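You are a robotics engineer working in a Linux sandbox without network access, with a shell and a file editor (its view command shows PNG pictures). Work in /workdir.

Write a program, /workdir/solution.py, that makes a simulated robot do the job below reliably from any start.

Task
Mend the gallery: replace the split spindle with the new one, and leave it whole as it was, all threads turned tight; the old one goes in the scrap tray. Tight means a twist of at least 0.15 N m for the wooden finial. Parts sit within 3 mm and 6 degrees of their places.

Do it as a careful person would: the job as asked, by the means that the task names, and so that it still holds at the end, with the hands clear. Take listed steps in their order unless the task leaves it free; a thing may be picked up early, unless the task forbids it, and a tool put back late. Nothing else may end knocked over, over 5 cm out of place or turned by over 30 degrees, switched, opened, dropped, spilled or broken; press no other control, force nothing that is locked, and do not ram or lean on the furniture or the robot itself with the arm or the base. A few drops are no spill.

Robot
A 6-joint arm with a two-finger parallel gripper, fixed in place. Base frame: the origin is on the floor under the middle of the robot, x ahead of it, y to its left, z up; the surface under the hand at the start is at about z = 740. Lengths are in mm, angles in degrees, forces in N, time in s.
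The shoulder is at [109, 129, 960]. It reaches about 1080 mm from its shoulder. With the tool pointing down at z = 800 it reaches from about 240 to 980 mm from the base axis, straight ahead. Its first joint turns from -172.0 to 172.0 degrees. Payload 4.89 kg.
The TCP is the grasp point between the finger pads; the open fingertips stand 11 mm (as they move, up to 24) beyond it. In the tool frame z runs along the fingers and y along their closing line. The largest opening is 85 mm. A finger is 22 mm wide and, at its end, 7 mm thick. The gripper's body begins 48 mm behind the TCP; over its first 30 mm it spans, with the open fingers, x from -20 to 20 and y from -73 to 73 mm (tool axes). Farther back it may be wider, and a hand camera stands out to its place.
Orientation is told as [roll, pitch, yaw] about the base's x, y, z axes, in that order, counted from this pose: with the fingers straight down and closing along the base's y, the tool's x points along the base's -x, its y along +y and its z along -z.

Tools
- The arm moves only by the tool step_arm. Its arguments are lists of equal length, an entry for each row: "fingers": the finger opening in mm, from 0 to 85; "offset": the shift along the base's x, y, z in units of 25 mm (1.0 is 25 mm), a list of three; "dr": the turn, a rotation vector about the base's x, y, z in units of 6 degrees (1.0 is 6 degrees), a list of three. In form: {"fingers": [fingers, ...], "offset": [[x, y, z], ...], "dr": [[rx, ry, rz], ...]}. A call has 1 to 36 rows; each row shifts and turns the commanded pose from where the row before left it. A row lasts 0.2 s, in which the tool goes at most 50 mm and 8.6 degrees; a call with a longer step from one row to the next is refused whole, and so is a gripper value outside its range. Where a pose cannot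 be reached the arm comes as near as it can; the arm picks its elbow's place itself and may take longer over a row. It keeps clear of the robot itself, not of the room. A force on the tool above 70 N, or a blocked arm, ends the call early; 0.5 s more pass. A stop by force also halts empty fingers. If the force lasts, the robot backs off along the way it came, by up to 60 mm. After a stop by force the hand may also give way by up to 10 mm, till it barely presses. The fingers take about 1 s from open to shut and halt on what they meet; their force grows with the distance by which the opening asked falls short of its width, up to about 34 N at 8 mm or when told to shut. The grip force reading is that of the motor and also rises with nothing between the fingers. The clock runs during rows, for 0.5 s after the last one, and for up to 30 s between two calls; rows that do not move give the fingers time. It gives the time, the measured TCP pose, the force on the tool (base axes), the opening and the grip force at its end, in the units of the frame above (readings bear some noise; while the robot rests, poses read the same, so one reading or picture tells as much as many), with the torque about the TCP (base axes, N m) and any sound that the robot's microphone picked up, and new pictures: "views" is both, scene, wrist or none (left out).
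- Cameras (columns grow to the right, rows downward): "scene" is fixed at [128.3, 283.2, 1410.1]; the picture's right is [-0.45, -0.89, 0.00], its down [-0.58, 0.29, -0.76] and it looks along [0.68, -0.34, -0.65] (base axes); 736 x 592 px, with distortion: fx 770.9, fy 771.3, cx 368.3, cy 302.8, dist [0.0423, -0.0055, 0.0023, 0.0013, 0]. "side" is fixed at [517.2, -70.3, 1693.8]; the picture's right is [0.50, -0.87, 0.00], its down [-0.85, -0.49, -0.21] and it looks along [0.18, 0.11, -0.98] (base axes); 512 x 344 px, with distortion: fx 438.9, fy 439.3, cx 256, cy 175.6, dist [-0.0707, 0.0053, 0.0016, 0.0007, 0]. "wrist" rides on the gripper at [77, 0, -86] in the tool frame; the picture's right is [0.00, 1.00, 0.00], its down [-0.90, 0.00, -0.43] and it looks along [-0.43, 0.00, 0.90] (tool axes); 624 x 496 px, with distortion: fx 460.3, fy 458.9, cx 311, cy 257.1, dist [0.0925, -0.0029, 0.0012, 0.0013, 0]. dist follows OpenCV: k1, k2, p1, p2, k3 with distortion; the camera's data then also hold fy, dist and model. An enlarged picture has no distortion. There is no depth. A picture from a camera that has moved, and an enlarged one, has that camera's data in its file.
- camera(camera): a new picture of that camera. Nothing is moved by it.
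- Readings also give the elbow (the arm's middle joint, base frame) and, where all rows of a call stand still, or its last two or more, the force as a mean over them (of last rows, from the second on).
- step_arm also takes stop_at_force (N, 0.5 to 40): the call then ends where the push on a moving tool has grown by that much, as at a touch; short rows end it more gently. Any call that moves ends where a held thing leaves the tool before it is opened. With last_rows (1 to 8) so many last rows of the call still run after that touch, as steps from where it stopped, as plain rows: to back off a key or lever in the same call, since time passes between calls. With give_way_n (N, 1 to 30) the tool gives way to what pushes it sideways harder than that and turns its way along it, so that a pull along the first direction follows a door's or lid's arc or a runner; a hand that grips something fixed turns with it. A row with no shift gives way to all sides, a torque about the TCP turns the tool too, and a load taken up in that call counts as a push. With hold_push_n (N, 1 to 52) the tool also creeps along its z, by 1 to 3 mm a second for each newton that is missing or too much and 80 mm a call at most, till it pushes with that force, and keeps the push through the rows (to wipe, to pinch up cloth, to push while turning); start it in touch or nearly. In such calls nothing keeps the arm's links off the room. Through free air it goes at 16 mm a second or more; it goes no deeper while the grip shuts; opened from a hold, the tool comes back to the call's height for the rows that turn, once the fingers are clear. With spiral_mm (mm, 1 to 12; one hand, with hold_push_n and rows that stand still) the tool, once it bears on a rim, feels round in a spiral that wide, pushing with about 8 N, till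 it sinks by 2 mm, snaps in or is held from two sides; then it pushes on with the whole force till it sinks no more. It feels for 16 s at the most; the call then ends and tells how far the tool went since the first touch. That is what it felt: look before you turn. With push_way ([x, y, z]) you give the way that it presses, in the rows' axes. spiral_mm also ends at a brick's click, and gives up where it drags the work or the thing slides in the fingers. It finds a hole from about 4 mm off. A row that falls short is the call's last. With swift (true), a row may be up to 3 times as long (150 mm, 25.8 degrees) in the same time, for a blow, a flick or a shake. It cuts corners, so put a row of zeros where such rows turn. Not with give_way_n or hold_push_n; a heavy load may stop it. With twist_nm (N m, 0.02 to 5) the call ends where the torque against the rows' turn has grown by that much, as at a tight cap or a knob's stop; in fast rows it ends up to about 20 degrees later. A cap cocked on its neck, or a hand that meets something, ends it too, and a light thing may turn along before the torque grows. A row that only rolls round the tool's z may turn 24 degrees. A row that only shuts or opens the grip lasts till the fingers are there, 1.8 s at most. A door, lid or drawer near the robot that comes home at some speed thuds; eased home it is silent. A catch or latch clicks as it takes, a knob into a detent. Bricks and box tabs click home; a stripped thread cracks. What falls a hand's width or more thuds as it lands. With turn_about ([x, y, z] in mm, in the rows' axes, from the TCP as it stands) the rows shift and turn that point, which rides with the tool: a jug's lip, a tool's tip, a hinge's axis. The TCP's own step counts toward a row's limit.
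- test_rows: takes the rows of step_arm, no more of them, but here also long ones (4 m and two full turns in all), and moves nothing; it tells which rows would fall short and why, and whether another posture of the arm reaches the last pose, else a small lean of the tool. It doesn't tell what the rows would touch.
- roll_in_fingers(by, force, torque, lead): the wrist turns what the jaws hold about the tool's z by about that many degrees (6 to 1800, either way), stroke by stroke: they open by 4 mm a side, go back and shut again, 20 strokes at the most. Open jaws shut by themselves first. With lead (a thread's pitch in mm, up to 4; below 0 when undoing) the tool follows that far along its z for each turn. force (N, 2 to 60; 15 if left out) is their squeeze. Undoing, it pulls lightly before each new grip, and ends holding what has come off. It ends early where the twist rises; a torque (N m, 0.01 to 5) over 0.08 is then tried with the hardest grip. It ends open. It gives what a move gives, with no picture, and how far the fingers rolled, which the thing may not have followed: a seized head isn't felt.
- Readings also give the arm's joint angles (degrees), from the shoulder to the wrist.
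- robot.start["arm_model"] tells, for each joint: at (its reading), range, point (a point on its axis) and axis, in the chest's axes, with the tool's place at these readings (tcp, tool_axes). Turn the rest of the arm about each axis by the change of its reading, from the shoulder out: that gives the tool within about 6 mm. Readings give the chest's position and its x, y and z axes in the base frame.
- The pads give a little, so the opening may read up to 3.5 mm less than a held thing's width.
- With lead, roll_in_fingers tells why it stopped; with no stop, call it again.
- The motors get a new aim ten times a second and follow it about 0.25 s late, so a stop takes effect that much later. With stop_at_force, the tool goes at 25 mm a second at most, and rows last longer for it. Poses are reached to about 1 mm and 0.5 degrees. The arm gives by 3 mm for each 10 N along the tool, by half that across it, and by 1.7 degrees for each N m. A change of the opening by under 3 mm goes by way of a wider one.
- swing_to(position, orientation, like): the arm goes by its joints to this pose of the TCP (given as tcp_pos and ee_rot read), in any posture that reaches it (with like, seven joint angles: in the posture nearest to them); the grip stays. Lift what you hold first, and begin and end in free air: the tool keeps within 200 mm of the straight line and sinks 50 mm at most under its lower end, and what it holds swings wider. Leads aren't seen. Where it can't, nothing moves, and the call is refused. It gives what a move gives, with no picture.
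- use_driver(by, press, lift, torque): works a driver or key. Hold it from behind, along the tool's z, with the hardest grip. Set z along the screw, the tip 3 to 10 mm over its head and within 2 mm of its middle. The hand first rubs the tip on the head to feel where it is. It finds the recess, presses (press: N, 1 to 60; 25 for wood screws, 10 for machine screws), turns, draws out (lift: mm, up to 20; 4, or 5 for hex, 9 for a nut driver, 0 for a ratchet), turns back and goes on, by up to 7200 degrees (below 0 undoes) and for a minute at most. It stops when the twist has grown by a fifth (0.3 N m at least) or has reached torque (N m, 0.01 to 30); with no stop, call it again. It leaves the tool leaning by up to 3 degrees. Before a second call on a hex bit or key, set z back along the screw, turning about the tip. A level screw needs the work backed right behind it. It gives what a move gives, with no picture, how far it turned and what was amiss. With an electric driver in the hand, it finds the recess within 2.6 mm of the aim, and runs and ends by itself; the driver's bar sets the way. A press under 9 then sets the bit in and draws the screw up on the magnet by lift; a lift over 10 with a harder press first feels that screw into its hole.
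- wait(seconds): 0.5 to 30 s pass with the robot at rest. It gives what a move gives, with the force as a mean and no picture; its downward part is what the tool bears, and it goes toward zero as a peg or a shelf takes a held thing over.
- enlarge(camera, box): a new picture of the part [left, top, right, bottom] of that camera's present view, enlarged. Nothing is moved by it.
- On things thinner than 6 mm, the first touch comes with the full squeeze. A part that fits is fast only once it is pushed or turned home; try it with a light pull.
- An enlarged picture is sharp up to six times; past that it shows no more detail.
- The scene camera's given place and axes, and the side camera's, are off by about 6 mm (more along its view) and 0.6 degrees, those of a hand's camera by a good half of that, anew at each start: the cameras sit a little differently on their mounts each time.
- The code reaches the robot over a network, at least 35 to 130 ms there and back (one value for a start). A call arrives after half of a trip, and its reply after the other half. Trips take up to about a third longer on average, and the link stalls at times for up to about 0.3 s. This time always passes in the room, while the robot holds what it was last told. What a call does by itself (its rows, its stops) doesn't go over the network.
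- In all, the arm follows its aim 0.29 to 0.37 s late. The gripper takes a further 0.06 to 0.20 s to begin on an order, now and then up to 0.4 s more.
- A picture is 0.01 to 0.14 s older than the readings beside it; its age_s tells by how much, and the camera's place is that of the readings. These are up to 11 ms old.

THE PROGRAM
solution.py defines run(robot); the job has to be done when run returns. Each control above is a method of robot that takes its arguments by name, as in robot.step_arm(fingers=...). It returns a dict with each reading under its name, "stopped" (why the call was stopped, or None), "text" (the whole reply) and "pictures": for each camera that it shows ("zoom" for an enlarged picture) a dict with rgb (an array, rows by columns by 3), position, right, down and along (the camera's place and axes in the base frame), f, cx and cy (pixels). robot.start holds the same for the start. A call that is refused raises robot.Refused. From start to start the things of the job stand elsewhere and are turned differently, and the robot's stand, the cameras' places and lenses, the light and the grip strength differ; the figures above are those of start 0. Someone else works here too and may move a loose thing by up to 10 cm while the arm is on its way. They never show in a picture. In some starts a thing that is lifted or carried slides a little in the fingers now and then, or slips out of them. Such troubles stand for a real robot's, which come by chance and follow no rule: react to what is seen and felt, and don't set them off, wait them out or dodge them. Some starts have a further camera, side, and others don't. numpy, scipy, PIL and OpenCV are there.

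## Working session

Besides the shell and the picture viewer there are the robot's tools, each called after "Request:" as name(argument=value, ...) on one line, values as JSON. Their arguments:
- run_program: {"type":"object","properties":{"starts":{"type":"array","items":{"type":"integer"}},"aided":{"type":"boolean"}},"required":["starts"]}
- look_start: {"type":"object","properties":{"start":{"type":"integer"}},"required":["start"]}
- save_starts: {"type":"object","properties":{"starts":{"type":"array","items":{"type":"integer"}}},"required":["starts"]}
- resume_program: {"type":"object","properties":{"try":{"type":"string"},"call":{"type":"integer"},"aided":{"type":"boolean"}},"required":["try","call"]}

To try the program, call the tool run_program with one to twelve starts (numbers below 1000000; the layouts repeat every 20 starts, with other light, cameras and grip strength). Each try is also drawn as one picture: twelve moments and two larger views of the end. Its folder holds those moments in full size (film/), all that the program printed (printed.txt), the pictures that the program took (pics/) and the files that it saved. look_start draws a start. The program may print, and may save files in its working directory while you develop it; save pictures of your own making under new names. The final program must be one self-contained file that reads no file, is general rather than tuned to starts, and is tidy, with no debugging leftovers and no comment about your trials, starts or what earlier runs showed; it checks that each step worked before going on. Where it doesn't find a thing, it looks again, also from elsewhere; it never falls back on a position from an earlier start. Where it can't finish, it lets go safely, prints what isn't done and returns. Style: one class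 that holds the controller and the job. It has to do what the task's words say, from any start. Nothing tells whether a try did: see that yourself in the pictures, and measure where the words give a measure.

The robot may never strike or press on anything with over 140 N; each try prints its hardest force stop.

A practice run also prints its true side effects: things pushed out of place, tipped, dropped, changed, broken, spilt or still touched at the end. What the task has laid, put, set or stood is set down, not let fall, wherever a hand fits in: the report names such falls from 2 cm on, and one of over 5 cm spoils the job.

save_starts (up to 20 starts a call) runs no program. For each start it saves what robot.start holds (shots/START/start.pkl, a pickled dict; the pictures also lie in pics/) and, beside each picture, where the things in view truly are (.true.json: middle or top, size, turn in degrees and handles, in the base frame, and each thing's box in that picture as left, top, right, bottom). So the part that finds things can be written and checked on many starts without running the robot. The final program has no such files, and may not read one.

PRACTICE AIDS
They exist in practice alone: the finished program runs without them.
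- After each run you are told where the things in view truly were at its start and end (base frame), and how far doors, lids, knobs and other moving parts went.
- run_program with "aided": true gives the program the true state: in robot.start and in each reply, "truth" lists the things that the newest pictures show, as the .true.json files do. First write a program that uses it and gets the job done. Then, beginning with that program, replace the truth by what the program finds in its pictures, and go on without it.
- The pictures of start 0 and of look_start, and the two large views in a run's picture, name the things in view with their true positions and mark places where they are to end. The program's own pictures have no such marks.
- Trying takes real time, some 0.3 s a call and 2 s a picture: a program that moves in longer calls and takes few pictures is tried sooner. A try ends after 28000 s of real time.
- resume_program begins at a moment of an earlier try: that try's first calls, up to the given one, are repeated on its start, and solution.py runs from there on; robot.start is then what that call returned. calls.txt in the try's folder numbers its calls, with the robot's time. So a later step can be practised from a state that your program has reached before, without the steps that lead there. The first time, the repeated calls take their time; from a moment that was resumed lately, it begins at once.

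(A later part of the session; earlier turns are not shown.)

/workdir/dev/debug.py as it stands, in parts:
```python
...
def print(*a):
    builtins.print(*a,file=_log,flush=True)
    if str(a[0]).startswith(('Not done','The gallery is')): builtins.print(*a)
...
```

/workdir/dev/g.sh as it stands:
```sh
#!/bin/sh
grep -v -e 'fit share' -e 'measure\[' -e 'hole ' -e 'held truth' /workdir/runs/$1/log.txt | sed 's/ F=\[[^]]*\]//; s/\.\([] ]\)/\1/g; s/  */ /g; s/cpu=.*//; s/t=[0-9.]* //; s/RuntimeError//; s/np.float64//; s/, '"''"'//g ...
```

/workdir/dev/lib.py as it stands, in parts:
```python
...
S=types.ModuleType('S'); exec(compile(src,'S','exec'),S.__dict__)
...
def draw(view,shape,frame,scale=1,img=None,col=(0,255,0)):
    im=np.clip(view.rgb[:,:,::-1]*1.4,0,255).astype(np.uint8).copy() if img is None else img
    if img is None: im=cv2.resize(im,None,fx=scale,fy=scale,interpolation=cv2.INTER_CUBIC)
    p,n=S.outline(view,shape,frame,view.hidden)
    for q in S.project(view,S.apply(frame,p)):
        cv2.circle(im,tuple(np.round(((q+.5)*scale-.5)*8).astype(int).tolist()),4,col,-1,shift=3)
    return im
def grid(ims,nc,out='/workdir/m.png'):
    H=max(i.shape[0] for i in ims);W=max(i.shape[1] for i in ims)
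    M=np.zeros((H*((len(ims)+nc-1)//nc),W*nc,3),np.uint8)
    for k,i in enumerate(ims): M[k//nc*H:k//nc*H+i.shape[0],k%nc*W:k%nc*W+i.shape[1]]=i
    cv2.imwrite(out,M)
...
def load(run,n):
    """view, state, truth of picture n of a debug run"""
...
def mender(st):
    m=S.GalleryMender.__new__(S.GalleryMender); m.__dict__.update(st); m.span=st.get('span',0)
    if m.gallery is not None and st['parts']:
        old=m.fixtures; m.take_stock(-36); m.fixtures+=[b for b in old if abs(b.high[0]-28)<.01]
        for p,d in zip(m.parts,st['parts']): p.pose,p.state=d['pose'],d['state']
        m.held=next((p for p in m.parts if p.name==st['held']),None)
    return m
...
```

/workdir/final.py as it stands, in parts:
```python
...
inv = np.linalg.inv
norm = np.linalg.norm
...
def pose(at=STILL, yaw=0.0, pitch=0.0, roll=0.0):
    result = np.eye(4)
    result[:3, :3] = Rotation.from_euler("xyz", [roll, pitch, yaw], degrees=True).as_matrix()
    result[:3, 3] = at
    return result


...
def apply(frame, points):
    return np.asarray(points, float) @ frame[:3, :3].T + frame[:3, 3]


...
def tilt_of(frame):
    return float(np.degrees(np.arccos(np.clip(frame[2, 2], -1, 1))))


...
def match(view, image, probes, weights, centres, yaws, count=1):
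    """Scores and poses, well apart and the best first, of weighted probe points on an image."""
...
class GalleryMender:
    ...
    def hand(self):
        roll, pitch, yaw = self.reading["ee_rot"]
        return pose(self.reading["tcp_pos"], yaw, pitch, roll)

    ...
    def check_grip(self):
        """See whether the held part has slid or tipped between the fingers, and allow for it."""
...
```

```bash
cd /workdir; dev/g.sh 025_start436 170 | grep -v -e '^ *roll' -e comes_free | tail -120
```

```text
check_grip[] call=527 hand=[-33.9 -1 149.6] y-0.0 t0.1 o=25.9 r= pose=[ 1 -0.9 127.1] y-0.0 t0.1 held 
INJECT take off the hand rail at part [-12.8 -76.6 142 ] y1.0 t0.0
!park['hand rail'] call=530 hand=[ -50 -101.9 165 ] y1.1 t0.2 o=36.3 ('the hand rail slipped from the fingers')
take off the hand rail: the hand rail slipped from the fingers
find_tray[] call=535 hand=[138.3 -96.8 190 ] y89.9 t0.1 o=84.9 r=True [139.3 -99.3 0 ] y94.8 t0.0 
locate['hand rail'] call=545 hand=[ -7.4 -120.1 198.3] y90.0 t0.1 o=84.9 r= pose=[-11.4 -57 10.9] y6.5 t7.2 loose 
LANDED hand rail calls 535-545 truth ['[-12 -55 13] tilt13 yaw6'] found loose mid [-12 -56 18] t7
 locate['left finial'] call=551 hand=[ -90 -170.6 199.4] y90.0 t0.0 o=84.9 r= pose=[ -89.9 -100.7 0.1] y-2.1 t0.0 loose 
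 pick['left finial', 13.0] call=559 hand=[ -89.6 -101.9 53.8] y90.0 t0.1 o=23.0 r= pose=[ -89.6 -101 25.8] y90.0 t0.1 held 
 check_grip[] call=562 hand=[-112.6 -170.8 68.3] y90.0 t0.1 o=23.0 r= pose=[-112.6 -170 40.3] y90.0 t0.1 held 
 touch[55, 3] call=564 hand=[-109.6 -171.1 28.2] y90.0 t0.1 o=23.0 r=True 
 let_go[] call=566 hand=[-110.2 -171.5 72.4] y90.0 t0.0 o=36.9 r= 
 park['left finial'] call=566 hand=[-110.2 -171.5 72.4] y90.0 t0.0 o=36.9 r= 
make_room['hand rail'] call=566 hand=[-110.2 -171.5 72.4] y90.0 t0.0 o=36.9 r= 
find_tray[] call=569 hand=[ 138.9 -100 188.8] y90.2 t0.3 o=85.2 r=True [139.4 -98.5 0 ] y94.8 t0.0 
locate['hand rail'] call=576 hand=[ -11 -129.6 198.3] y89.9 t0.2 o=85.2 r= pose=[-11.8 -53.6 5.6] y6.4 t10.6 loose 
 locate['new spindle'] call=582 hand=[ -28.9 -179.6 197.8] y90.3 t0.2 o=85.2 r= pose=[-30.8 -73.2 6.4] y-169.3 t89.6 loose 
 pick['new spindle', 13.0] call=590 hand=[ -30.1 -156.5 44.6] y-90.0 t44.4 o=12.7 r= pose=[-30 -73.1 24 ] y-90.0 t89.4 held 
 check_grip[] call=594 hand=[ -1.3 -139.7 66.9] y-0.2 t45.1 o=12.7 r= pose=[ -86 -140.3 44.8] y-168.8 t90.7 held 
 touch[55, 3] call=596 hand=[ -2 -139.6 27.1] y-0.1 t44.4 o=12.7 r=True 
 let_go[] call=598 hand=[ -1.9 -139.5 71.7] y-0.1 t44.3 o=26.1 r= 
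 park['new spindle'] call=598 hand=[ -1.9 -139.5 71.7] y-0.1 t44.3 o=26.1 r= 
make_room['hand rail'] call=598 hand=[ -1.9 -139.5 71.7] y-0.1 t44.3 o=26.1 r= 
find_tray[] call=601 hand=[139 -99.2 188.3] y90.2 t0.2 o=85.0 r=True [139.5 -98.6 0 ] y94.8 t0.0 
locate['hand rail'] call=608 hand=[ -11.7 -124.1 199.7] y90.2 t0.1 o=85.0 r= pose=[-11.8 -53.6 5.7] y6.5 t10.0 loose 
 !draw_out['hand rail'] call=608 hand=[ -11.7 -124.1 199.7] y90.2 t0.1 o=85.0 ('there is no room to take the hand rail')
!make_room['hand rail'] call=608 hand=[ -11.7 -124.1 199.7] y90.2 t0.1 o=85.0 ('there is no room to take the hand rail')
take off the hand rail: there is no room to take the hand rail
find_tray[] call=613 hand=[139.1 -99.2 189.2] y90.2 t0.1 o=85.0 r=True [139.6 -98.4 0 ] y94.8 t0.0 
locate['hand rail'] call=620 hand=[ -11.7 -121.7 201.5] y89.8 t0.0 o=85.0 r= pose=[-11.3 -54.1 6.8] y6.5 t8.7 loose 
pick['hand rail', 13.0] call=629 hand=[-47.8 -67.3 56.4] y-178.7 t32.2 o=26.3 r= pose=[-10.1 -58.9 30.7] y6.4 t8.9 held 
check_grip[] call=630 hand=[-47.8 -67.3 56.4] y-178.7 t32.2 o=26.3 r= pose=[ -9.1 -58.4 29.9] y5.8 t10.3 held 
 check_grip[] call=634 hand=[322 -79.9 68.8] y179.9 t25.8 o=26.3 r= pose=[358.8 -79.7 38.4] y-0.1 t0.0 held 
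 touch[55, 3] call=636 hand=[323 -81 28.6] y180.0 t26.3 o=26.1 r=True 
 let_go[] call=638 hand=[322.8 -80.7 72.4] y180.0 t25.8 o=39.1 r= 
park['hand rail'] call=638 hand=[322.8 -80.7 72.4] y180.0 t25.8 o=39.1 r= 
find_tray[] call=641 hand=[140 -97.4 190.6] y90.3 t0.1 o=85.0 r=True [139.3 -99.8 0 ] y95.2 t0.0 
locate['hand rail'] call=648 hand=[ 359 -150.1 199.3] y89.9 t0.1 o=85.0 r= pose=[359.2 -81.1 0 ] y0.6 t0.0 loose 
pick['hand rail', 13.0] call=657 hand=[324 -81.3 48.8] y0.7 t0.1 o=26.3 r= pose=[360 -80.8 24.4] y0.7 t0.1 held 
check_grip[] call=658 hand=[324 -81.3 48.8] y0.7 t0.1 o=26.3 r= pose=[360 -80.8 24.4] y0.7 t0.1 held 
 check_grip[] call=661 hand=[323.7 -79.9 63.6] y0.2 t0.2 o=26.3 r= pose=[359.7 -79.7 39.1] y0.2 t0.2 held 
 touch[55, 3] call=663 hand=[323.7 -79.6 24.5] y0.2 t0.1 o=26.3 r=True 
 let_go[] call=665 hand=[324.1 -79.4 69 ] y0.2 t0.1 o=39.2 r= 
park['hand rail'] call=665 hand=[324.1 -79.4 69 ] y0.2 t0.1 o=39.2 r= 
STEP take off the hand rail ok
 find_tray[] call=668 hand=[138.3 -99.5 189.4] y89.8 t0.2 o=85.4 r=True [139.5 -99.2 0 ] y95.1 t0.0 
 pick['split spindle', 13.0] call=675 hand=[-49.5 -1.1 119.7] y0.4 t45.1 o=12.7 r= pose=[-35 -1.3 34.8] y0.2 t0.2 held 
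 check_grip[] call=676 hand=[-49.5 -1.1 119.7] y0.4 t45.1 o=12.7 r= pose=[-35 -1.3 34.8] y0.2 t0.2 held 
INJECT lay the split spindle in the tray at part [-18.7 -22.4 119.8] y8.1 t9.3
 SOUND ['heard: thud']
 !find_tray[] call=679 hand=[-14.7 -20.4 204.2] y21.0 t37.1 o=23.2 ('the split spindle slipped from the fingers')
!scrap['split spindle'] call=679 hand=[-14.7 -20.4 204.2] y21.0 t37.1 o=23.2 ('the split spindle slipped from the fingers')
lay the split spindle in the tray: the split spindle slipped from the fingers
 find_tray[] call=683 hand=[139.2 -99.7 189.3] y89.9 t0.2 o=85.3 r=True [139.1 -99.8 0 ] y95.2 t0.0 
 !locate['split spindle'] call=714 hand=[ 299.1 -131 290.8] y90.2 t0.1 o=85.3 ('the split spindle is not to be seen')
LANDED split spindle calls 683-714 truth ['[ -95 -129 7] tilt91 yaw-108'] found lost mid [ -5 -26 164] t14
!scrap['split spindle'] call=714 hand=[ 299.1 -131 290.8] y90.2 t0.1 o=85.3 ('the split spindle is not to be seen')
lay the split spindle in the tray: the split spindle is not to be seen
 find_tray[] call=718 hand=[ 139.3 -100.9 192.4] y90.1 t0.2 o=85.3 r=True [139.4 -99.5 0 ] y95.2 t0.0 
 !locate['split spindle'] call=741 hand=[ 300.2 -130.1 290 ] y90.3 t0.1 o=85.3 ('the split spindle is not to be seen')
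LANDED split spindle calls 718-741 truth ['[ -95 -129 7] tilt91 yaw-108'] found lost mid [ -5 -26 164] t14
!scrap['split spindle'] call=741 hand=[ 300.2 -130.1 290 ] y90.3 t0.1 o=85.3 ('the split spindle is not to be seen')
lay the split spindle in the tray: the split spindle is not to be seen
 find_tray[] call=745 hand=[ 138 -100.2 190.2] y89.8 t0.0 o=85.3 r=True [139.3 -99.6 0 ] y95.3 t0.0 
 !locate['split spindle'] call=776 hand=[ 301.4 -131.3 290 ] y90.1 t0.1 o=85.3 ('the split spindle is not to be seen')
LANDED split spindle calls 745-776 truth ['[ -95 -129 7] tilt91 yaw-108'] found lost mid [ -5 -26 164] t14
!scrap['split spindle'] call=776 hand=[ 301.4 -131.3 290 ] y90.1 t0.1 o=85.3 ('the split spindle is not to be seen')
lay the split spindle in the tray: the split spindle is not to be seen
 find_tray[] call=780 hand=[139 -99.3 190.6] y90.1 t0.0 o=85.3 r=True [139.4 -99.9 0 ] y95.2 t0.0 
 !locate['split spindle'] call=803 hand=[ 300.9 -130.1 289.5] y90.0 t0.3 o=85.3 ('the split spindle is not to be seen')
LANDED split spindle calls 780-803 truth ['[ -95 -129 7] tilt91 yaw-108'] found lost mid [ -5 -26 164] t14
!scrap['split spindle'] call=803 hand=[ 300.9 -130.1 289.5] y90.0 t0.3 o=85.3 ('the split spindle is not to be seen')
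lay the split spindle in the tray: the split spindle is not to be seen
STEP lay the split spindle in the tray FAILED
STEP take out the split spindle ok
 find_tray[] call=807 hand=[ 138.5 -101.2 191 ] y90.0 t0.2 o=85.3 r=True [139.2 -99.4 0 ] y95.1 t0.0 
 locate['new spindle'] call=814 hand=[ -41.7 -210.8 199.6] y90.0 t0.1 o=85.3 r= pose=[ -80.5 -202.4 7.2] y158.0 t91.3 loose 
 pick['new spindle', 13.0] call=822 hand=[ 5.2 -190.1 40.6] y8.3 t56.3 o=12.9 r= pose=[ -80.4 -202.4 24.8] y-174.2 t91.3 held 
 check_grip[] call=823 hand=[ 5.2 -190.1 40.6] y8.3 t56.3 o=12.9 r= pose=[ -80.4 -202.4 24.8] y-174.2 t91.3 held 
INJECT set the new spindle in at part [ -79.6 -202.3 125.3] y-172.5 t91.3
!put_home['new spindle'] call=825 hand=[ 4.6 -190.8 140.8] y8.3 t56.1 o=23.1 ('the new spindle slipped from the fingers')
set the new spindle in: the new spindle slipped from the fingers
 find_tray[] call=830 hand=[140.1 -98.5 191.3] y90.0 t0.3 o=85.0 r=True [139.5 -99.6 0 ] y95.2 t0.0 
 locate['new spindle'] call=840 hand=[ -21.3 -265.2 199.2] y90.0 t0.2 o=85.0 r= pose=[ -67.8 -199.6 7.5] y175.7 t91.2 loose 
LANDED new spindle calls 830-840 truth ['[ -22 -195 7] tilt91 yaw97', '[ 2 2 63] tilt4 yaw-0', '[139 -99 13] tilt0 yaw95', '[125 233 133] tilt0 yaw-7'] found loose mid [ 
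 pick['new spindle', 13.0] call=848 hand=[ 15.3 -190.8 43.2] y5.3 t46.3 o=12.3 r= pose=[ -68.5 -198.8 25.3] y-168.5 t91.3 held 
 check_grip[] call=849 hand=[ 15.3 -190.8 43.2] y5.3 t46.3 o=12.3 r= pose=[ -69.5 -198.6 19.6] y2.5 t87.3 held 
 check_grip[] call=852 hand=[-35.2 -19 141.6] y89.9 t40.8 o=12.3 r= pose=[-35.8 0.3 55.4] y90.0 t0.3 held 
 touch[33.0, 5] call=854 hand=[-35.4 -18.8 115.7] y89.9 t41.0 o=12.3 r=True 
 press[8, 3] call=855 hand=[-37.2 -19.1 113.4] y92.0 t41.4 o=12.7 r= 
 press[8, 3] call=856 hand=[-38.7 -16.6 111.2] y93.0 t41.2 o=12.7 r= 
 touch[33.0, 5] call=859 hand=[-36.3 -19.4 111.3] y89.3 t41.3 o=12.5 r=True 
 press[8, 5] call=860 hand=[-32.9 -23.9 108.9] y89.7 t41.6 o=12.8 r= 
 press[8, 5] call=861 hand=[-29.6 -27.6 106.3] y90.9 t41.5 o=12.8 r= 
 let_go[] call=864 hand=[-29.6 -28.2 149.2] y90.9 t40.8 o=26.4 r= 
 !check_home['new spindle'] call=868 hand=[ 3.3 -101.2 150.1] y89.8 t44.7 o=85.0 ("the new spindle doesn't sit in its place")
!put_home['new spindle'] call=868 hand=[ 3.3 -101.2 150.1] y89.8 t44.7 o=85.0 ("the new spindle doesn't sit in its place")
set the new spindle in: the new spindle doesn't sit in its place
 find_tray[] call=872 hand=[ 139.6 -100.2 190.5] y90.2 t0.3 o=85.0 r=True [139.5 -99.2 0 ] y95.2 t0.0 
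 locate['new spindle'] call=879 hand=[-35.7 -69.7 200.5] y89.7 t0.2 o=85.0 r= pose=[-59.9 152.1 6.8] y-130.4 t90.9 loose 
LANDED new spindle calls 872-879 truth ['[-15 146 7] tilt91 yaw-97', '[ 2 2 63] tilt4 yaw-0', '[139 -99 13] tilt0 yaw95', '[125 233 133] tilt0 yaw-7'] found loose mid [-1
 !draw_out['new spindle'] call=879 hand=[-35.7 -69.7 200.5] y89.7 t0.2 o=85.0 ('there is no room to take the new spindle')
 !make_room['new spindle'] call=879 hand=[-35.7 -69.7 200.5] y89.7 t0.2 o=85.0 ('there is no room to take the new spindle')
!put_home['new spindle'] call=879 hand=[-35.7 -69.7 200.5] y89.7 t0.2 o=85.0 ('there is no room to take the new spindle')
set the new spindle in: there is no room to take the new spindle
 find_tray[] call=883 hand=[139.3 -99.2 190 ] y90.2 t0.2 o=85.0 r=True [139.4 -99.2 0 ] y95.0 t0.0 
 locate['new spindle'] call=890 hand=[-15 77.2 199.1] y90.1 t0.1 o=85.0 r= pose=[-60.2 152.1 6.5] y-123.6 t90.9 loose 
 !draw_out['new spindle'] call=890 hand=[-15 77.2 199.1] y90.1 t0.1 o=85.0 ('there is no room to take the new spindle')
 !make_room['new spindle'] call=890 hand=[-15 77.2 199.1] y90.1 t0.1 o=85.0 ('there is no room to take the new spindle')
!put_home['new spindle'] call=890 hand=[-15 77.2 199.1] y90.1 t0.1 o=85.0 ('there is no room to take the new spindle')
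set the new spindle in: there is no room to take the new spindle
 find_tray[] call=895 hand=[139.9 -99.5 190 ] y90.1 t0.1 o=85.0 r=True [139.6 -99.3 0 ] y95.2 t0.0 
 locate['new spindle'] call=902 hand=[-13.9 75.7 199 ] y90.1 t0.0 o=85.0 r= pose=[-60 152 6.4] y-87.2 t89.8 loose 
 !draw_out['new spindle'] call=902 hand=[-13.9 75.7 199 ] y90.1 t0.0 o=85.0 ('there is no room to take the new spindle')
 !make_room['new spindle'] call=902 hand=[-13.9 75.7 199 ] y90.1 t0.0 o=85.0 ('there is no room to take the new spindle')
!put_home['new spindle'] call=902 hand=[-13.9 75.7 199 ] y90.1 t0.0 o=85.0 ('there is no room to take the new spindle')
set the new spindle in: there is no room to take the new spindle
STEP set the new spindle in FAILED
STEP Withdraw ok
Not done: set the new spindle in; put the hand rail back; screw on the left finial; screw on the right finial; have the split spindle in the tray
```

```bash
cd /workdir; ls runs/025_start436/ | grep png | tr '\n' ' ' | cut -c1-3000 | tail -c 900; cat > /tmp/a.py <<'E'
import sys; sys.path.insert(0,'/workdir/dev')
from lib import *
ims=[]
for n in (849,852):
    v,st,tr=load('025_start436',n); m=mender(st)
    ims.append(draw(v,S.SPINDLE,m.new.pose))
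    print([ (t['name'],S.apply(S.inv(m.gallery),t['centre']).round(1),t['tilt']) for t in tr if 'centre' in t and 'spindle' in t['name']], S.apply(S.inv(m.gallery)@m.new.pose,m.new.middle))
import os
ns=[n for n in range(683,715) if os.path.exists(f'/workdir/runs/025_start436/v{n:03d}.png')]
print(ns)
for n in ns:
    v,st,tr=load('025_start436',n); m=mender(st)
    if any('split' in t['name'] for t in tr) and len(ims)<6: ims.append(draw(v,S.SPINDLE,m.old.pose)); print(n)
grid(ims,3)
E
python /tmp/a.py
```

```text
604.png v606.png v608.png v613.png v616.png v618.png v620.png v624.png v627.png v630.png v634.png v641.png v644.png v646.png v648.png v652.png v655.png v658.png v661.png v668.png v676.png v683.png v686.png v688.png v690.png v693.png v695.png v697.png v700.png v702.png v705.png v707.png v709.png v712.png v714.png v718.png v721.png v723.png v725.png v728.png v730.png v732.png v735.png v737.png v739.png v741.png v745.png v748.png v750.png v752.png v755.png v757.png v759.png v762.png v764.png v767.png v769.png v771.png v774.png v776.png v780.png v783.png v785.png v787.png v790.png v792.png v794.png v797.png v799.png v801.png v803.png v807.png v810.png v812.png v814.png v818.png v823.png v830.png v833.png v836.png v838.png v840.png v844.png v849.png v852.png v866.png v868.png v872.png v875.png v877.png v879.png v883.png v886.png v888.png v890.png v895.png v898.png v900.png v902.png v907.png 
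[('spindle', array([-71.7,  -0.1,  63. ]), 0), ('spindle', array([ -22.8, -194.1,   24. ]), 91), ('spindle', array([ 2.3,  1.9, 63. ]), 4), ('spindle', array([36.3, -0.1, 63. ]), 0), ('spindle', array([72.3, -0.1, 63. ]), 0), ('split spindle', array([ -94.7, -129.1,    7. ]), 91)] [ -22.69 -194.44   24.3 ]
[('spindle', array([-71.7,  -0.1,  63. ]), 0), ('spindle', array([-35.7,  -2.1, 103. ]), 3), ('spindle', array([ 2.3,  1.9, 63. ]), 4), ('spindle', array([36.3, -0.1, 63. ]), 0), ('spindle', array([72.3, -0.1, 63. ]), 0), ('split spindle', array([ -94.7, -129.1,    7. ]), 91)] [-35.65   0.52 101.37]
[683, 686, 688, 690, 693, 695, 697, 700, 702, 705, 707, 709, 712, 714]
683
686
688
690
```

View /workdir/m.png

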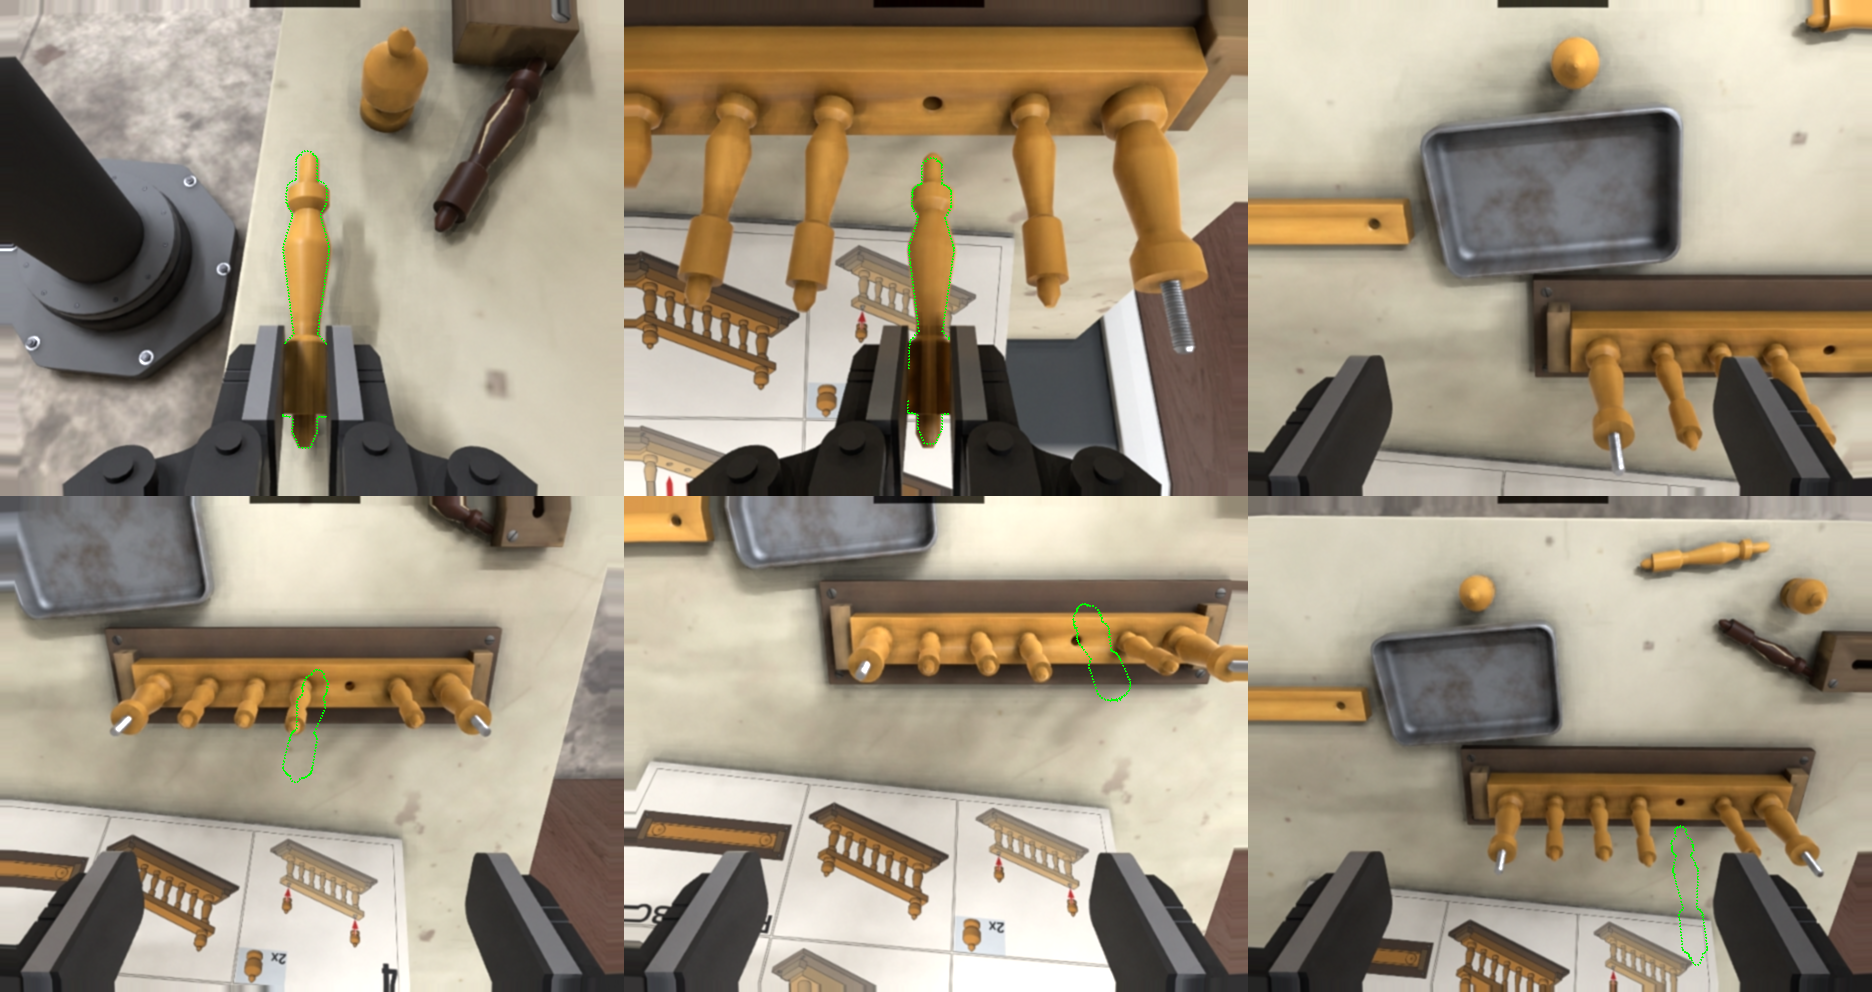

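```bash
cd /workdir; cat > dev/t_grip.py <<'E'
import sys; sys.path.insert(0,'/workdir/dev')
from lib import *
import re
from multiprocessing import Pool
def job(a):
    run,n=a
    try: v,st,tr=load(run,n)
    except Exception as e: return None
    m=mender(st)
    if m.held is None or not tr: return None
    part=m.held; hand=m.hand()
    c=S.apply(part.pose,part.middle)
    T=[t for t in tr if 'centre' in t and np.linalg.norm(np.array(t['centre'])-c)<25]
    if not T: return None
    t=min(T,key=lambda t:np.linalg.norm(np.array(t['centre'])-c))
    before=part.pose.copy()
    m.look=lambda:v
    shares=[]
    f0=S.fit
    def f(*a,**k):
        r=f0(*a,**k); shares.append(r); return r
    S.fit=f
    m.check_grip(); S.fit=f0
    fr,sh=shares[-1]
    e0=(np.array(t['centre'])-c)@hand[:3,:3]; e1=(np.array(t['centre'])-S.apply(fr,part.middle))@hand[:3,:3]
    ch=not np.allclose(before,part.pose)
    return (run,n,part.name,ch,e0,e1,t['tilt'],S.tilt_of(before),S.tilt_of(fr),[round(s[1],2) for s in shares],S.tilt_of(S.inv(m.in_hand)))
jobs=[]
for r in sys.argv[1].split(','):
  for f in sorted(glob.glob(f'/workdir/runs/{r}_start*/log.txt')):
    for l in open(f):
        g=re.match(r' *check_grip\[\] t=\S+ call=(\d+)',l)
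        if g: jobs.append((f.split('/')[-2],int(g[1])))
with Pool(os.cpu_count()) as p: R=[r for r in p.map(job,jobs) if r]
print(len(R))
for r in R:
    if r[3] or np.linalg.norm(r[4])>2.5: print(r[0],r[1],r[2],'CH' if r[3] else '--','before',r[4].round(1),'after',r[5].round(1),f'tilt true {r[6]} was {r[7]:.1f} now {r[8]:.1f} grip {r[10]:.0f}',r[9])
E
nproc; OMP_NUM_THREADS=1 python dev/t_grip.py 019,020,021,022,025 2>&1 | tail -70
```

```text
2
021_start312 147 right finial -- before [-0.1 -0.3 -3.4] after [ 0.2 -0.5 -1.4] tilt true 0 was 0.1 now 0.2 grip 0 [np.float64(0.86)]
021_start312 166 hand rail CH before [ 0.1  0.5 -1.4] after [ 0.1  0.5 -0.5] tilt true 0 was 0.1 now 1.0 grip 1 [np.float64(1.0)]
021_start316 85 left finial -- before [ 1.3  0.2 -2.2] after [ 1.2  0.1 -2.3] tilt true 0 was 0.1 now 0.2 grip 0 [np.float64(0.88)]
021_start316 252 hand rail CH before [-1.1  0.5 -1.5] after [-1.1  0.5  1.2] tilt true 0 was 0.1 now 1.0 grip 1 [np.float64(1.0)]
021_start317 86 left finial -- before [ 0.4 -0.4 -3.4] after [ 1.2 -0.4 -3.2] tilt true 0 was 0.1 now 0.2 grip 0 [np.float64(0.96)]
021_start317 145 right finial -- before [ 1.   0.5 -2.4] after [ 0.5  0.5 -1.8] tilt true 0 was 0.2 now 0.8 grip 0 [np.float64(0.82)]
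021_start318 86 left finial CH before [-0.2  0.4 -4.8] after [ 0.4  0.5 -1.4] tilt true 0 was 0.1 now 0.4 grip 0 [np.float64(0.94)]
021_start318 147 right finial -- before [ 0.4 -0.1 -2.6] after [ 0.9 -0.1 -2. ] tilt true 0 was 0.1 now 0.4 grip 0 [np.float64(0.88)]
021_start318 253 hand rail CH before [ 0.7  0.4 -1.1] after [ 0.7  0.3 -0.2] tilt true 0 was 0.1 now 1.3 grip 1 [np.float64(0.9)]
021_start318 349 right finial -- before [ 0.   0.1 -2.6] after [ 0.4  0.2 -2.3] tilt true 0 was 0.2 now 0.2 grip 0 [np.float64(0.87)]
022_start400 346 hand rail CH before [-0.5 -0.4  0.6] after [-0.5 -0.3  1.4] tilt true 0 was 0.3 now 1.6 grip 1 [np.float64(0.89)]
022_start400 391 split spindle -- before [-2.9  9.2  1.2] after [-2.7  9.6  3. ] tilt true 91 was 90.2 now 90.7 grip 90 [np.float64(0.08)]
022_start400 525 hand rail CH before [ 0.3  0.1 -1.3] after [ 0.3  0.4 -3.1] tilt true 92 was 87.8 now 87.8 grip 90 [np.float64(1.0)]
022_start400 547 hand rail CH before [-2.1 -0.2 -1.3] after [-2.1  0.4 -6.3] tilt true 90 was 89.8 now 92.9 grip 48 [np.float64(0.88)]
022_start400 550 hand rail -- before [-1.6  1.  -6.1] after [-1.6  1.1 -6.3] tilt true 177 was 0.1 now 0.5 grip 48 [np.float64(0.8)]
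022_start400 594 hand rail CH before [-0.5 -0.5  0.4] after [-0.5 -0.2 -2.1] tilt true 90 was 89.7 now 90.7 grip 46 [np.float64(1.0)]
022_start400 621 hand rail CH before [ 0.1  0.3 -0.7] after [ 0.1  0.7 -2.5] tilt true 0 was 0.2 now 0.7 grip 1 [np.float64(0.95)]
022_start401 111 left finial CH before [-0.5 -2.2 -1.7] after [ 0.1 -0.5 -2.3] tilt true 94 was 90.1 now 94.4 grip 94 [np.float64(0.82)]
022_start403 352 hand rail CH before [ 0.7 -0.1  0.6] after [ 0.7 -0.2  1.7] tilt true 0 was 0.0 now 2.3 grip 2 [np.float64(0.82)]
022_start403 533 hand rail CH before [ 0.1  0.4 -0.1] after [0.1 0.3 1.4] tilt true 0 was 0.1 now 2.7 grip 3 [np.float64(0.78)]
022_start412 256 hand rail CH before [0.2 0.4 0.9] after [0.2 0.2 1.6] tilt true 1 was 0.0 now 1.5 grip 2 [np.float64(0.93)]
022_start412 392 new spindle CH before [ 0.4  0.1 -0.8] after [0.1 0.2 1.1] tilt true 90 was 90.9 now 88.6 grip 43 [np.float64(0.81)]
022_start412 427 hand rail CH before [ 0.5 -0.4 -9.5] after [ 0.5 -0.5 -0.9] tilt true 0 was 0.1 now 0.4 grip 0 [np.float64(1.0)]
022_start412 454 hand rail -- before [ 2.  -0.5 -2.4] after [ 2.  -0.5 -0.9] tilt true 180 was 180.0 now 179.3 grip 135 [np.float64(1.0)]
022_start412 457 hand rail CH before [ 2.2  0.3 -3.5] after [ 2.2  0.1 -1.8] tilt true 91 was 90.1 now 91.0 grip 136 [np.float64(0.99)]
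022_start412 474 hand rail CH before [-2.8 -0.3  3. ] after [-2.8 -0.2 -5.3] tilt true 90 was 89.8 now 93.1 grip 48 [np.float64(0.86)]
022_start416 445 hand rail CH before [ 0.5 -0.2 -0.6] after [ 0.5 -0.7 -2.9] tilt true 0 was 0.2 now 0.7 grip 1 [np.float64(0.92)]
022_start416 448 hand rail -- before [ 0.6 -0.  -2.5] after [ 0.6  0.  -2.6] tilt true 1 was 0.2 now 0.2 grip 1 [np.float64(0.99)]
022_start417 357 split spindle -- before [-2.6  8.8 -0.3] after [-1.4  6.7  4.7] tilt true 83 was 83.0 now 83.1 grip 90 [np.float64(0.11)]
022_start417 420 new spindle -- before [-3.8 -8.7 -1.5] after [-4.2 -6.6 -1.5] tilt true 91 was 89.5 now 89.6 grip 90 [np.float64(0.09)]
022_start417 424 new spindle -- before [-4.2 -9.  -2. ] after [-4.5 -7.  -1.8] tilt true 91 was 90.1 now 90.0 grip 90 [np.float64(0.07)]
022_start417 481 hand rail CH before [0.3 0.  0.7] after [ 0.3 -0.  -0.4] tilt true 0 was 0.3 now 0.9 grip 1 [np.float64(1.0)]
022_start417 512 hand rail CH before [ 0.6 -0.5 -2.6] after [ 0.6 -0.3 -2.4] tilt true 3 was 0.4 now 2.7 grip 3 [np.float64(1.0)]
025_start421 407 hand rail CH before [ 0.1 -0.2  0.1] after [ 0.1 -0.3  0.5] tilt true 0 was 0.0 now 1.6 grip 2 [np.float64(0.91)]
025_start421 430 new spindle CH before [ 0.4  0.6 -1.1] after [-2.   0.2  2.6] tilt true 91 was 91.8 now 90.8 grip 114 [np.float64(0.69)]
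025_start421 433 new spindle -- before [-2.4 -0.5  3. ] after [-2.9 -1.   4. ] tilt true 90 was 89.8 now 89.4 grip 114 [np.float64(0.63)]
025_start421 490 hand rail CH before [-0.2 -0.1 -0.7] after [-0.2 -0.3  0.7] tilt true 0 was 0.2 now 2.2 grip 2 [np.float64(0.79)]
025_start421 520 hand rail CH before [-0.2  0.1  0.2] after [-0.2 -0.1 -2.7] tilt true 0 was 0.4 now 1.1 grip 1 [np.float64(0.85)]
025_start429 290 hand rail CH before [-0.4 -0.3  0.6] after [-0.4 -0.9 -3.8] tilt true 10 was 10.3 now 11.8 grip 2 [np.float64(0.88)]
025_start429 294 hand rail -- before [-0.5 -0.6 -4.3] after [-0.5 -0.6 -4. ] tilt true 2 was 0.2 now 0.0 grip 2 [np.float64(0.88)]
025_start429 472 hand rail CH before [ 0.6 -0.1  0.6] after [ 0.6 -0.2 -2.6] tilt true 0 was 0.1 now 0.9 grip 1 [np.float64(0.85)]
025_start429 475 hand rail -- before [ 0.6  0.  -3.2] after [ 0.6  0.1 -3.8] tilt true 1 was 0.2 now 0.7 grip 1 [np.float64(0.86)]
025_start436 594 new spindle CH before [ 0.3 -0.4 -0.1] after [-1.   0.3  2.9] tilt true 91 was 90.1 now 90.7 grip 46 [np.float64(0.77)]
025_start436 630 hand rail CH before [ 0.8 -0.9 -0.3] after [ 0.8 -0.6  0.7] tilt true 12 was 8.9 now 10.3 grip 26 [np.float64(0.84)]
025_start436 849 new spindle CH before [ 0.2  0.4 -0.2] after [-1.   0.1  2.3] tilt true 91 was 91.3 now 87.3 grip 41 [np.float64(0.85)]
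025_start436 852 new spindle -- before [-0.9  0.1  2.9] after [-0.8  0.   3. ] tilt true 3 was 0.3 now 0.4 grip 41 [np.float64(0.79)]
025_start437 135 left finial -- before [ 0.1 -0.2 -3.4] after [ 1.1 -0.3 -2. ] tilt true 0 was 0.3 now 0.7 grip 35 [np.float64(1.0)]
025_start442 229 hand rail CH before [ 0.1  0.1 -0.4] after [0.1 0.1 1.4] tilt true 0 was 0.0 now 2.0 grip 2 [np.float64(0.83)]
025_start442 256 hand rail CH before [ 0.9  0.1 -0.7] after [ 0.9 -0.  -4.3] tilt true 93 was 87.3 now 87.3 grip 90 [np.float64(1.0)]
025_start442 259 hand rail CH before [ 1.  -0.6 -3.8] after [ 1.  -0.6 -6.2] tilt true 90 was 89.9 now 89.9 grip 90 [np.float64(1.0)]
025_start442 277 hand rail CH before [-2.4 -0.1 -2.5] after [-2.4  0.5 -8.8] tilt true 90 was 89.7 now 93.7 grip 49 [np.float64(0.82)]
025_start442 280 hand rail -- before [-2.7  1.1 -9.2] after [-2.7  0.9 -9.9] tilt true 176 was 0.3 now 0.6 grip 49 [np.float64(0.85)]
025_start442 303 hand rail CH before [ 0.7 -0.1 -0.7] after [ 0.7  0.2 -3.2] tilt true 180 was 179.8 now 177.9 grip 133 [np.float64(0.92)]
025_start442 307 hand rail -- before [ 0.9  0.1 -3.5] after [ 0.9  0.2 -4.3] tilt true 92 was 90.2 now 90.2 grip 133 [np.float64(0.97)]
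025_start442 347 hand rail CH before [ 0.5 -0.1 -0.4] after [ 0.5 -0.3 -0.9] tilt true 90 was 89.9 now 91.6 grip 137 [np.float64(0.95)]
025_start442 364 hand rail CH before [-3.6 -0.2  3.1] after [-3.6  0.3 -6.3] tilt true 90 was 89.9 now 93.2 grip 48 [np.float64(0.88)]
025_start442 368 hand rail CH before [-4.3  0.7 -6.1] after [-4.3  0.6 -8.4] tilt true 3 was 0.2 now 0.7 grip 48 [np.float64(0.91)]
025_start442 538 new spindle CH before [ 0.6  0.  -1.3] after [-1.  -0.3  1. ] tilt true 90 was 91.2 now 89.9 grip 44 [np.float64(0.89)]
025_start442 572 hand rail CH before [-0.1  0.8  0.2] after [-0.1  1.1 -5.1] tilt true 0 was 0.2 now 2.9 grip 3 [np.float64(0.78)]
025_start442 600 hand rail CH before [ 0.7 -0.3  1. ] after [ 0.7 -0.2 -6.9] tilt true 0 was 0.1 now 0.9 grip 1 [np.float64(0.82)]
025_start442 603 hand rail -- before [ 0.4  0.6 -6.1] after [ 0.4  0.6 -7.7] tilt true 1 was 0.0 now 0.0 grip 1 [np.float64(0.83)]
025_start449 261 hand rail CH before [-0.4 -0.  -0.8] after [-0.4  0.1  0.6] tilt true 0 was 0.2 now 1.4 grip 1 [np.float64(1.0)]
025_start449 301 hand rail CH before [-0.5 -0.1 -0.3] after [-0.5 -0.2 -3. ] tilt true 91 was 88.6 now 88.6 grip 90 [np.float64(0.88)]
025_start449 305 hand rail -- before [-0.4  0.  -3.2] after [-0.4  0.1 -4.3] tilt true 90 was 90.0 now 90.0 grip 90 [np.float64(0.87)]
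025_start449 328 hand rail CH before [0.5 0.  0.1] after [ 0.5  0.1 -4.2] tilt true 92 was 88.4 now 88.4 grip 90 [np.float64(1.0)]
025_start449 332 hand rail -- before [-0.4 -0.1 -4.3] after [-0.4  0.1 -5.6] tilt true 90 was 90.2 now 90.2 grip 90 [np.float64(1.0)]
025_start449 350 hand rail CH before [-2.5  0.3 -2.3] after [-2.5 -0.2  0. ] tilt true 90 was 90.0 now 85.1 grip 40 [np.float64(0.69)]
025_start449 397 hand rail CH before [-0.4  0.3 -0.1] after [-0.4  0.1 -4.2] tilt true 90 was 90.0 now 89.7 grip 45 [np.float64(0.96)]
025_start449 400 hand rail -- before [-0.9 -0.3 -4.3] after [-0.9 -0.3 -3.5] tilt true 0 was 0.1 now 1.0 grip 45 [np.float64(0.97)]
025_start449 424 hand rail CH before [-0.7 -0.6  0.6] after [-0.7 -0.6  0.9] tilt true 0 was 0.2 now 1.5 grip 2 [np.float64(0.99)]
```

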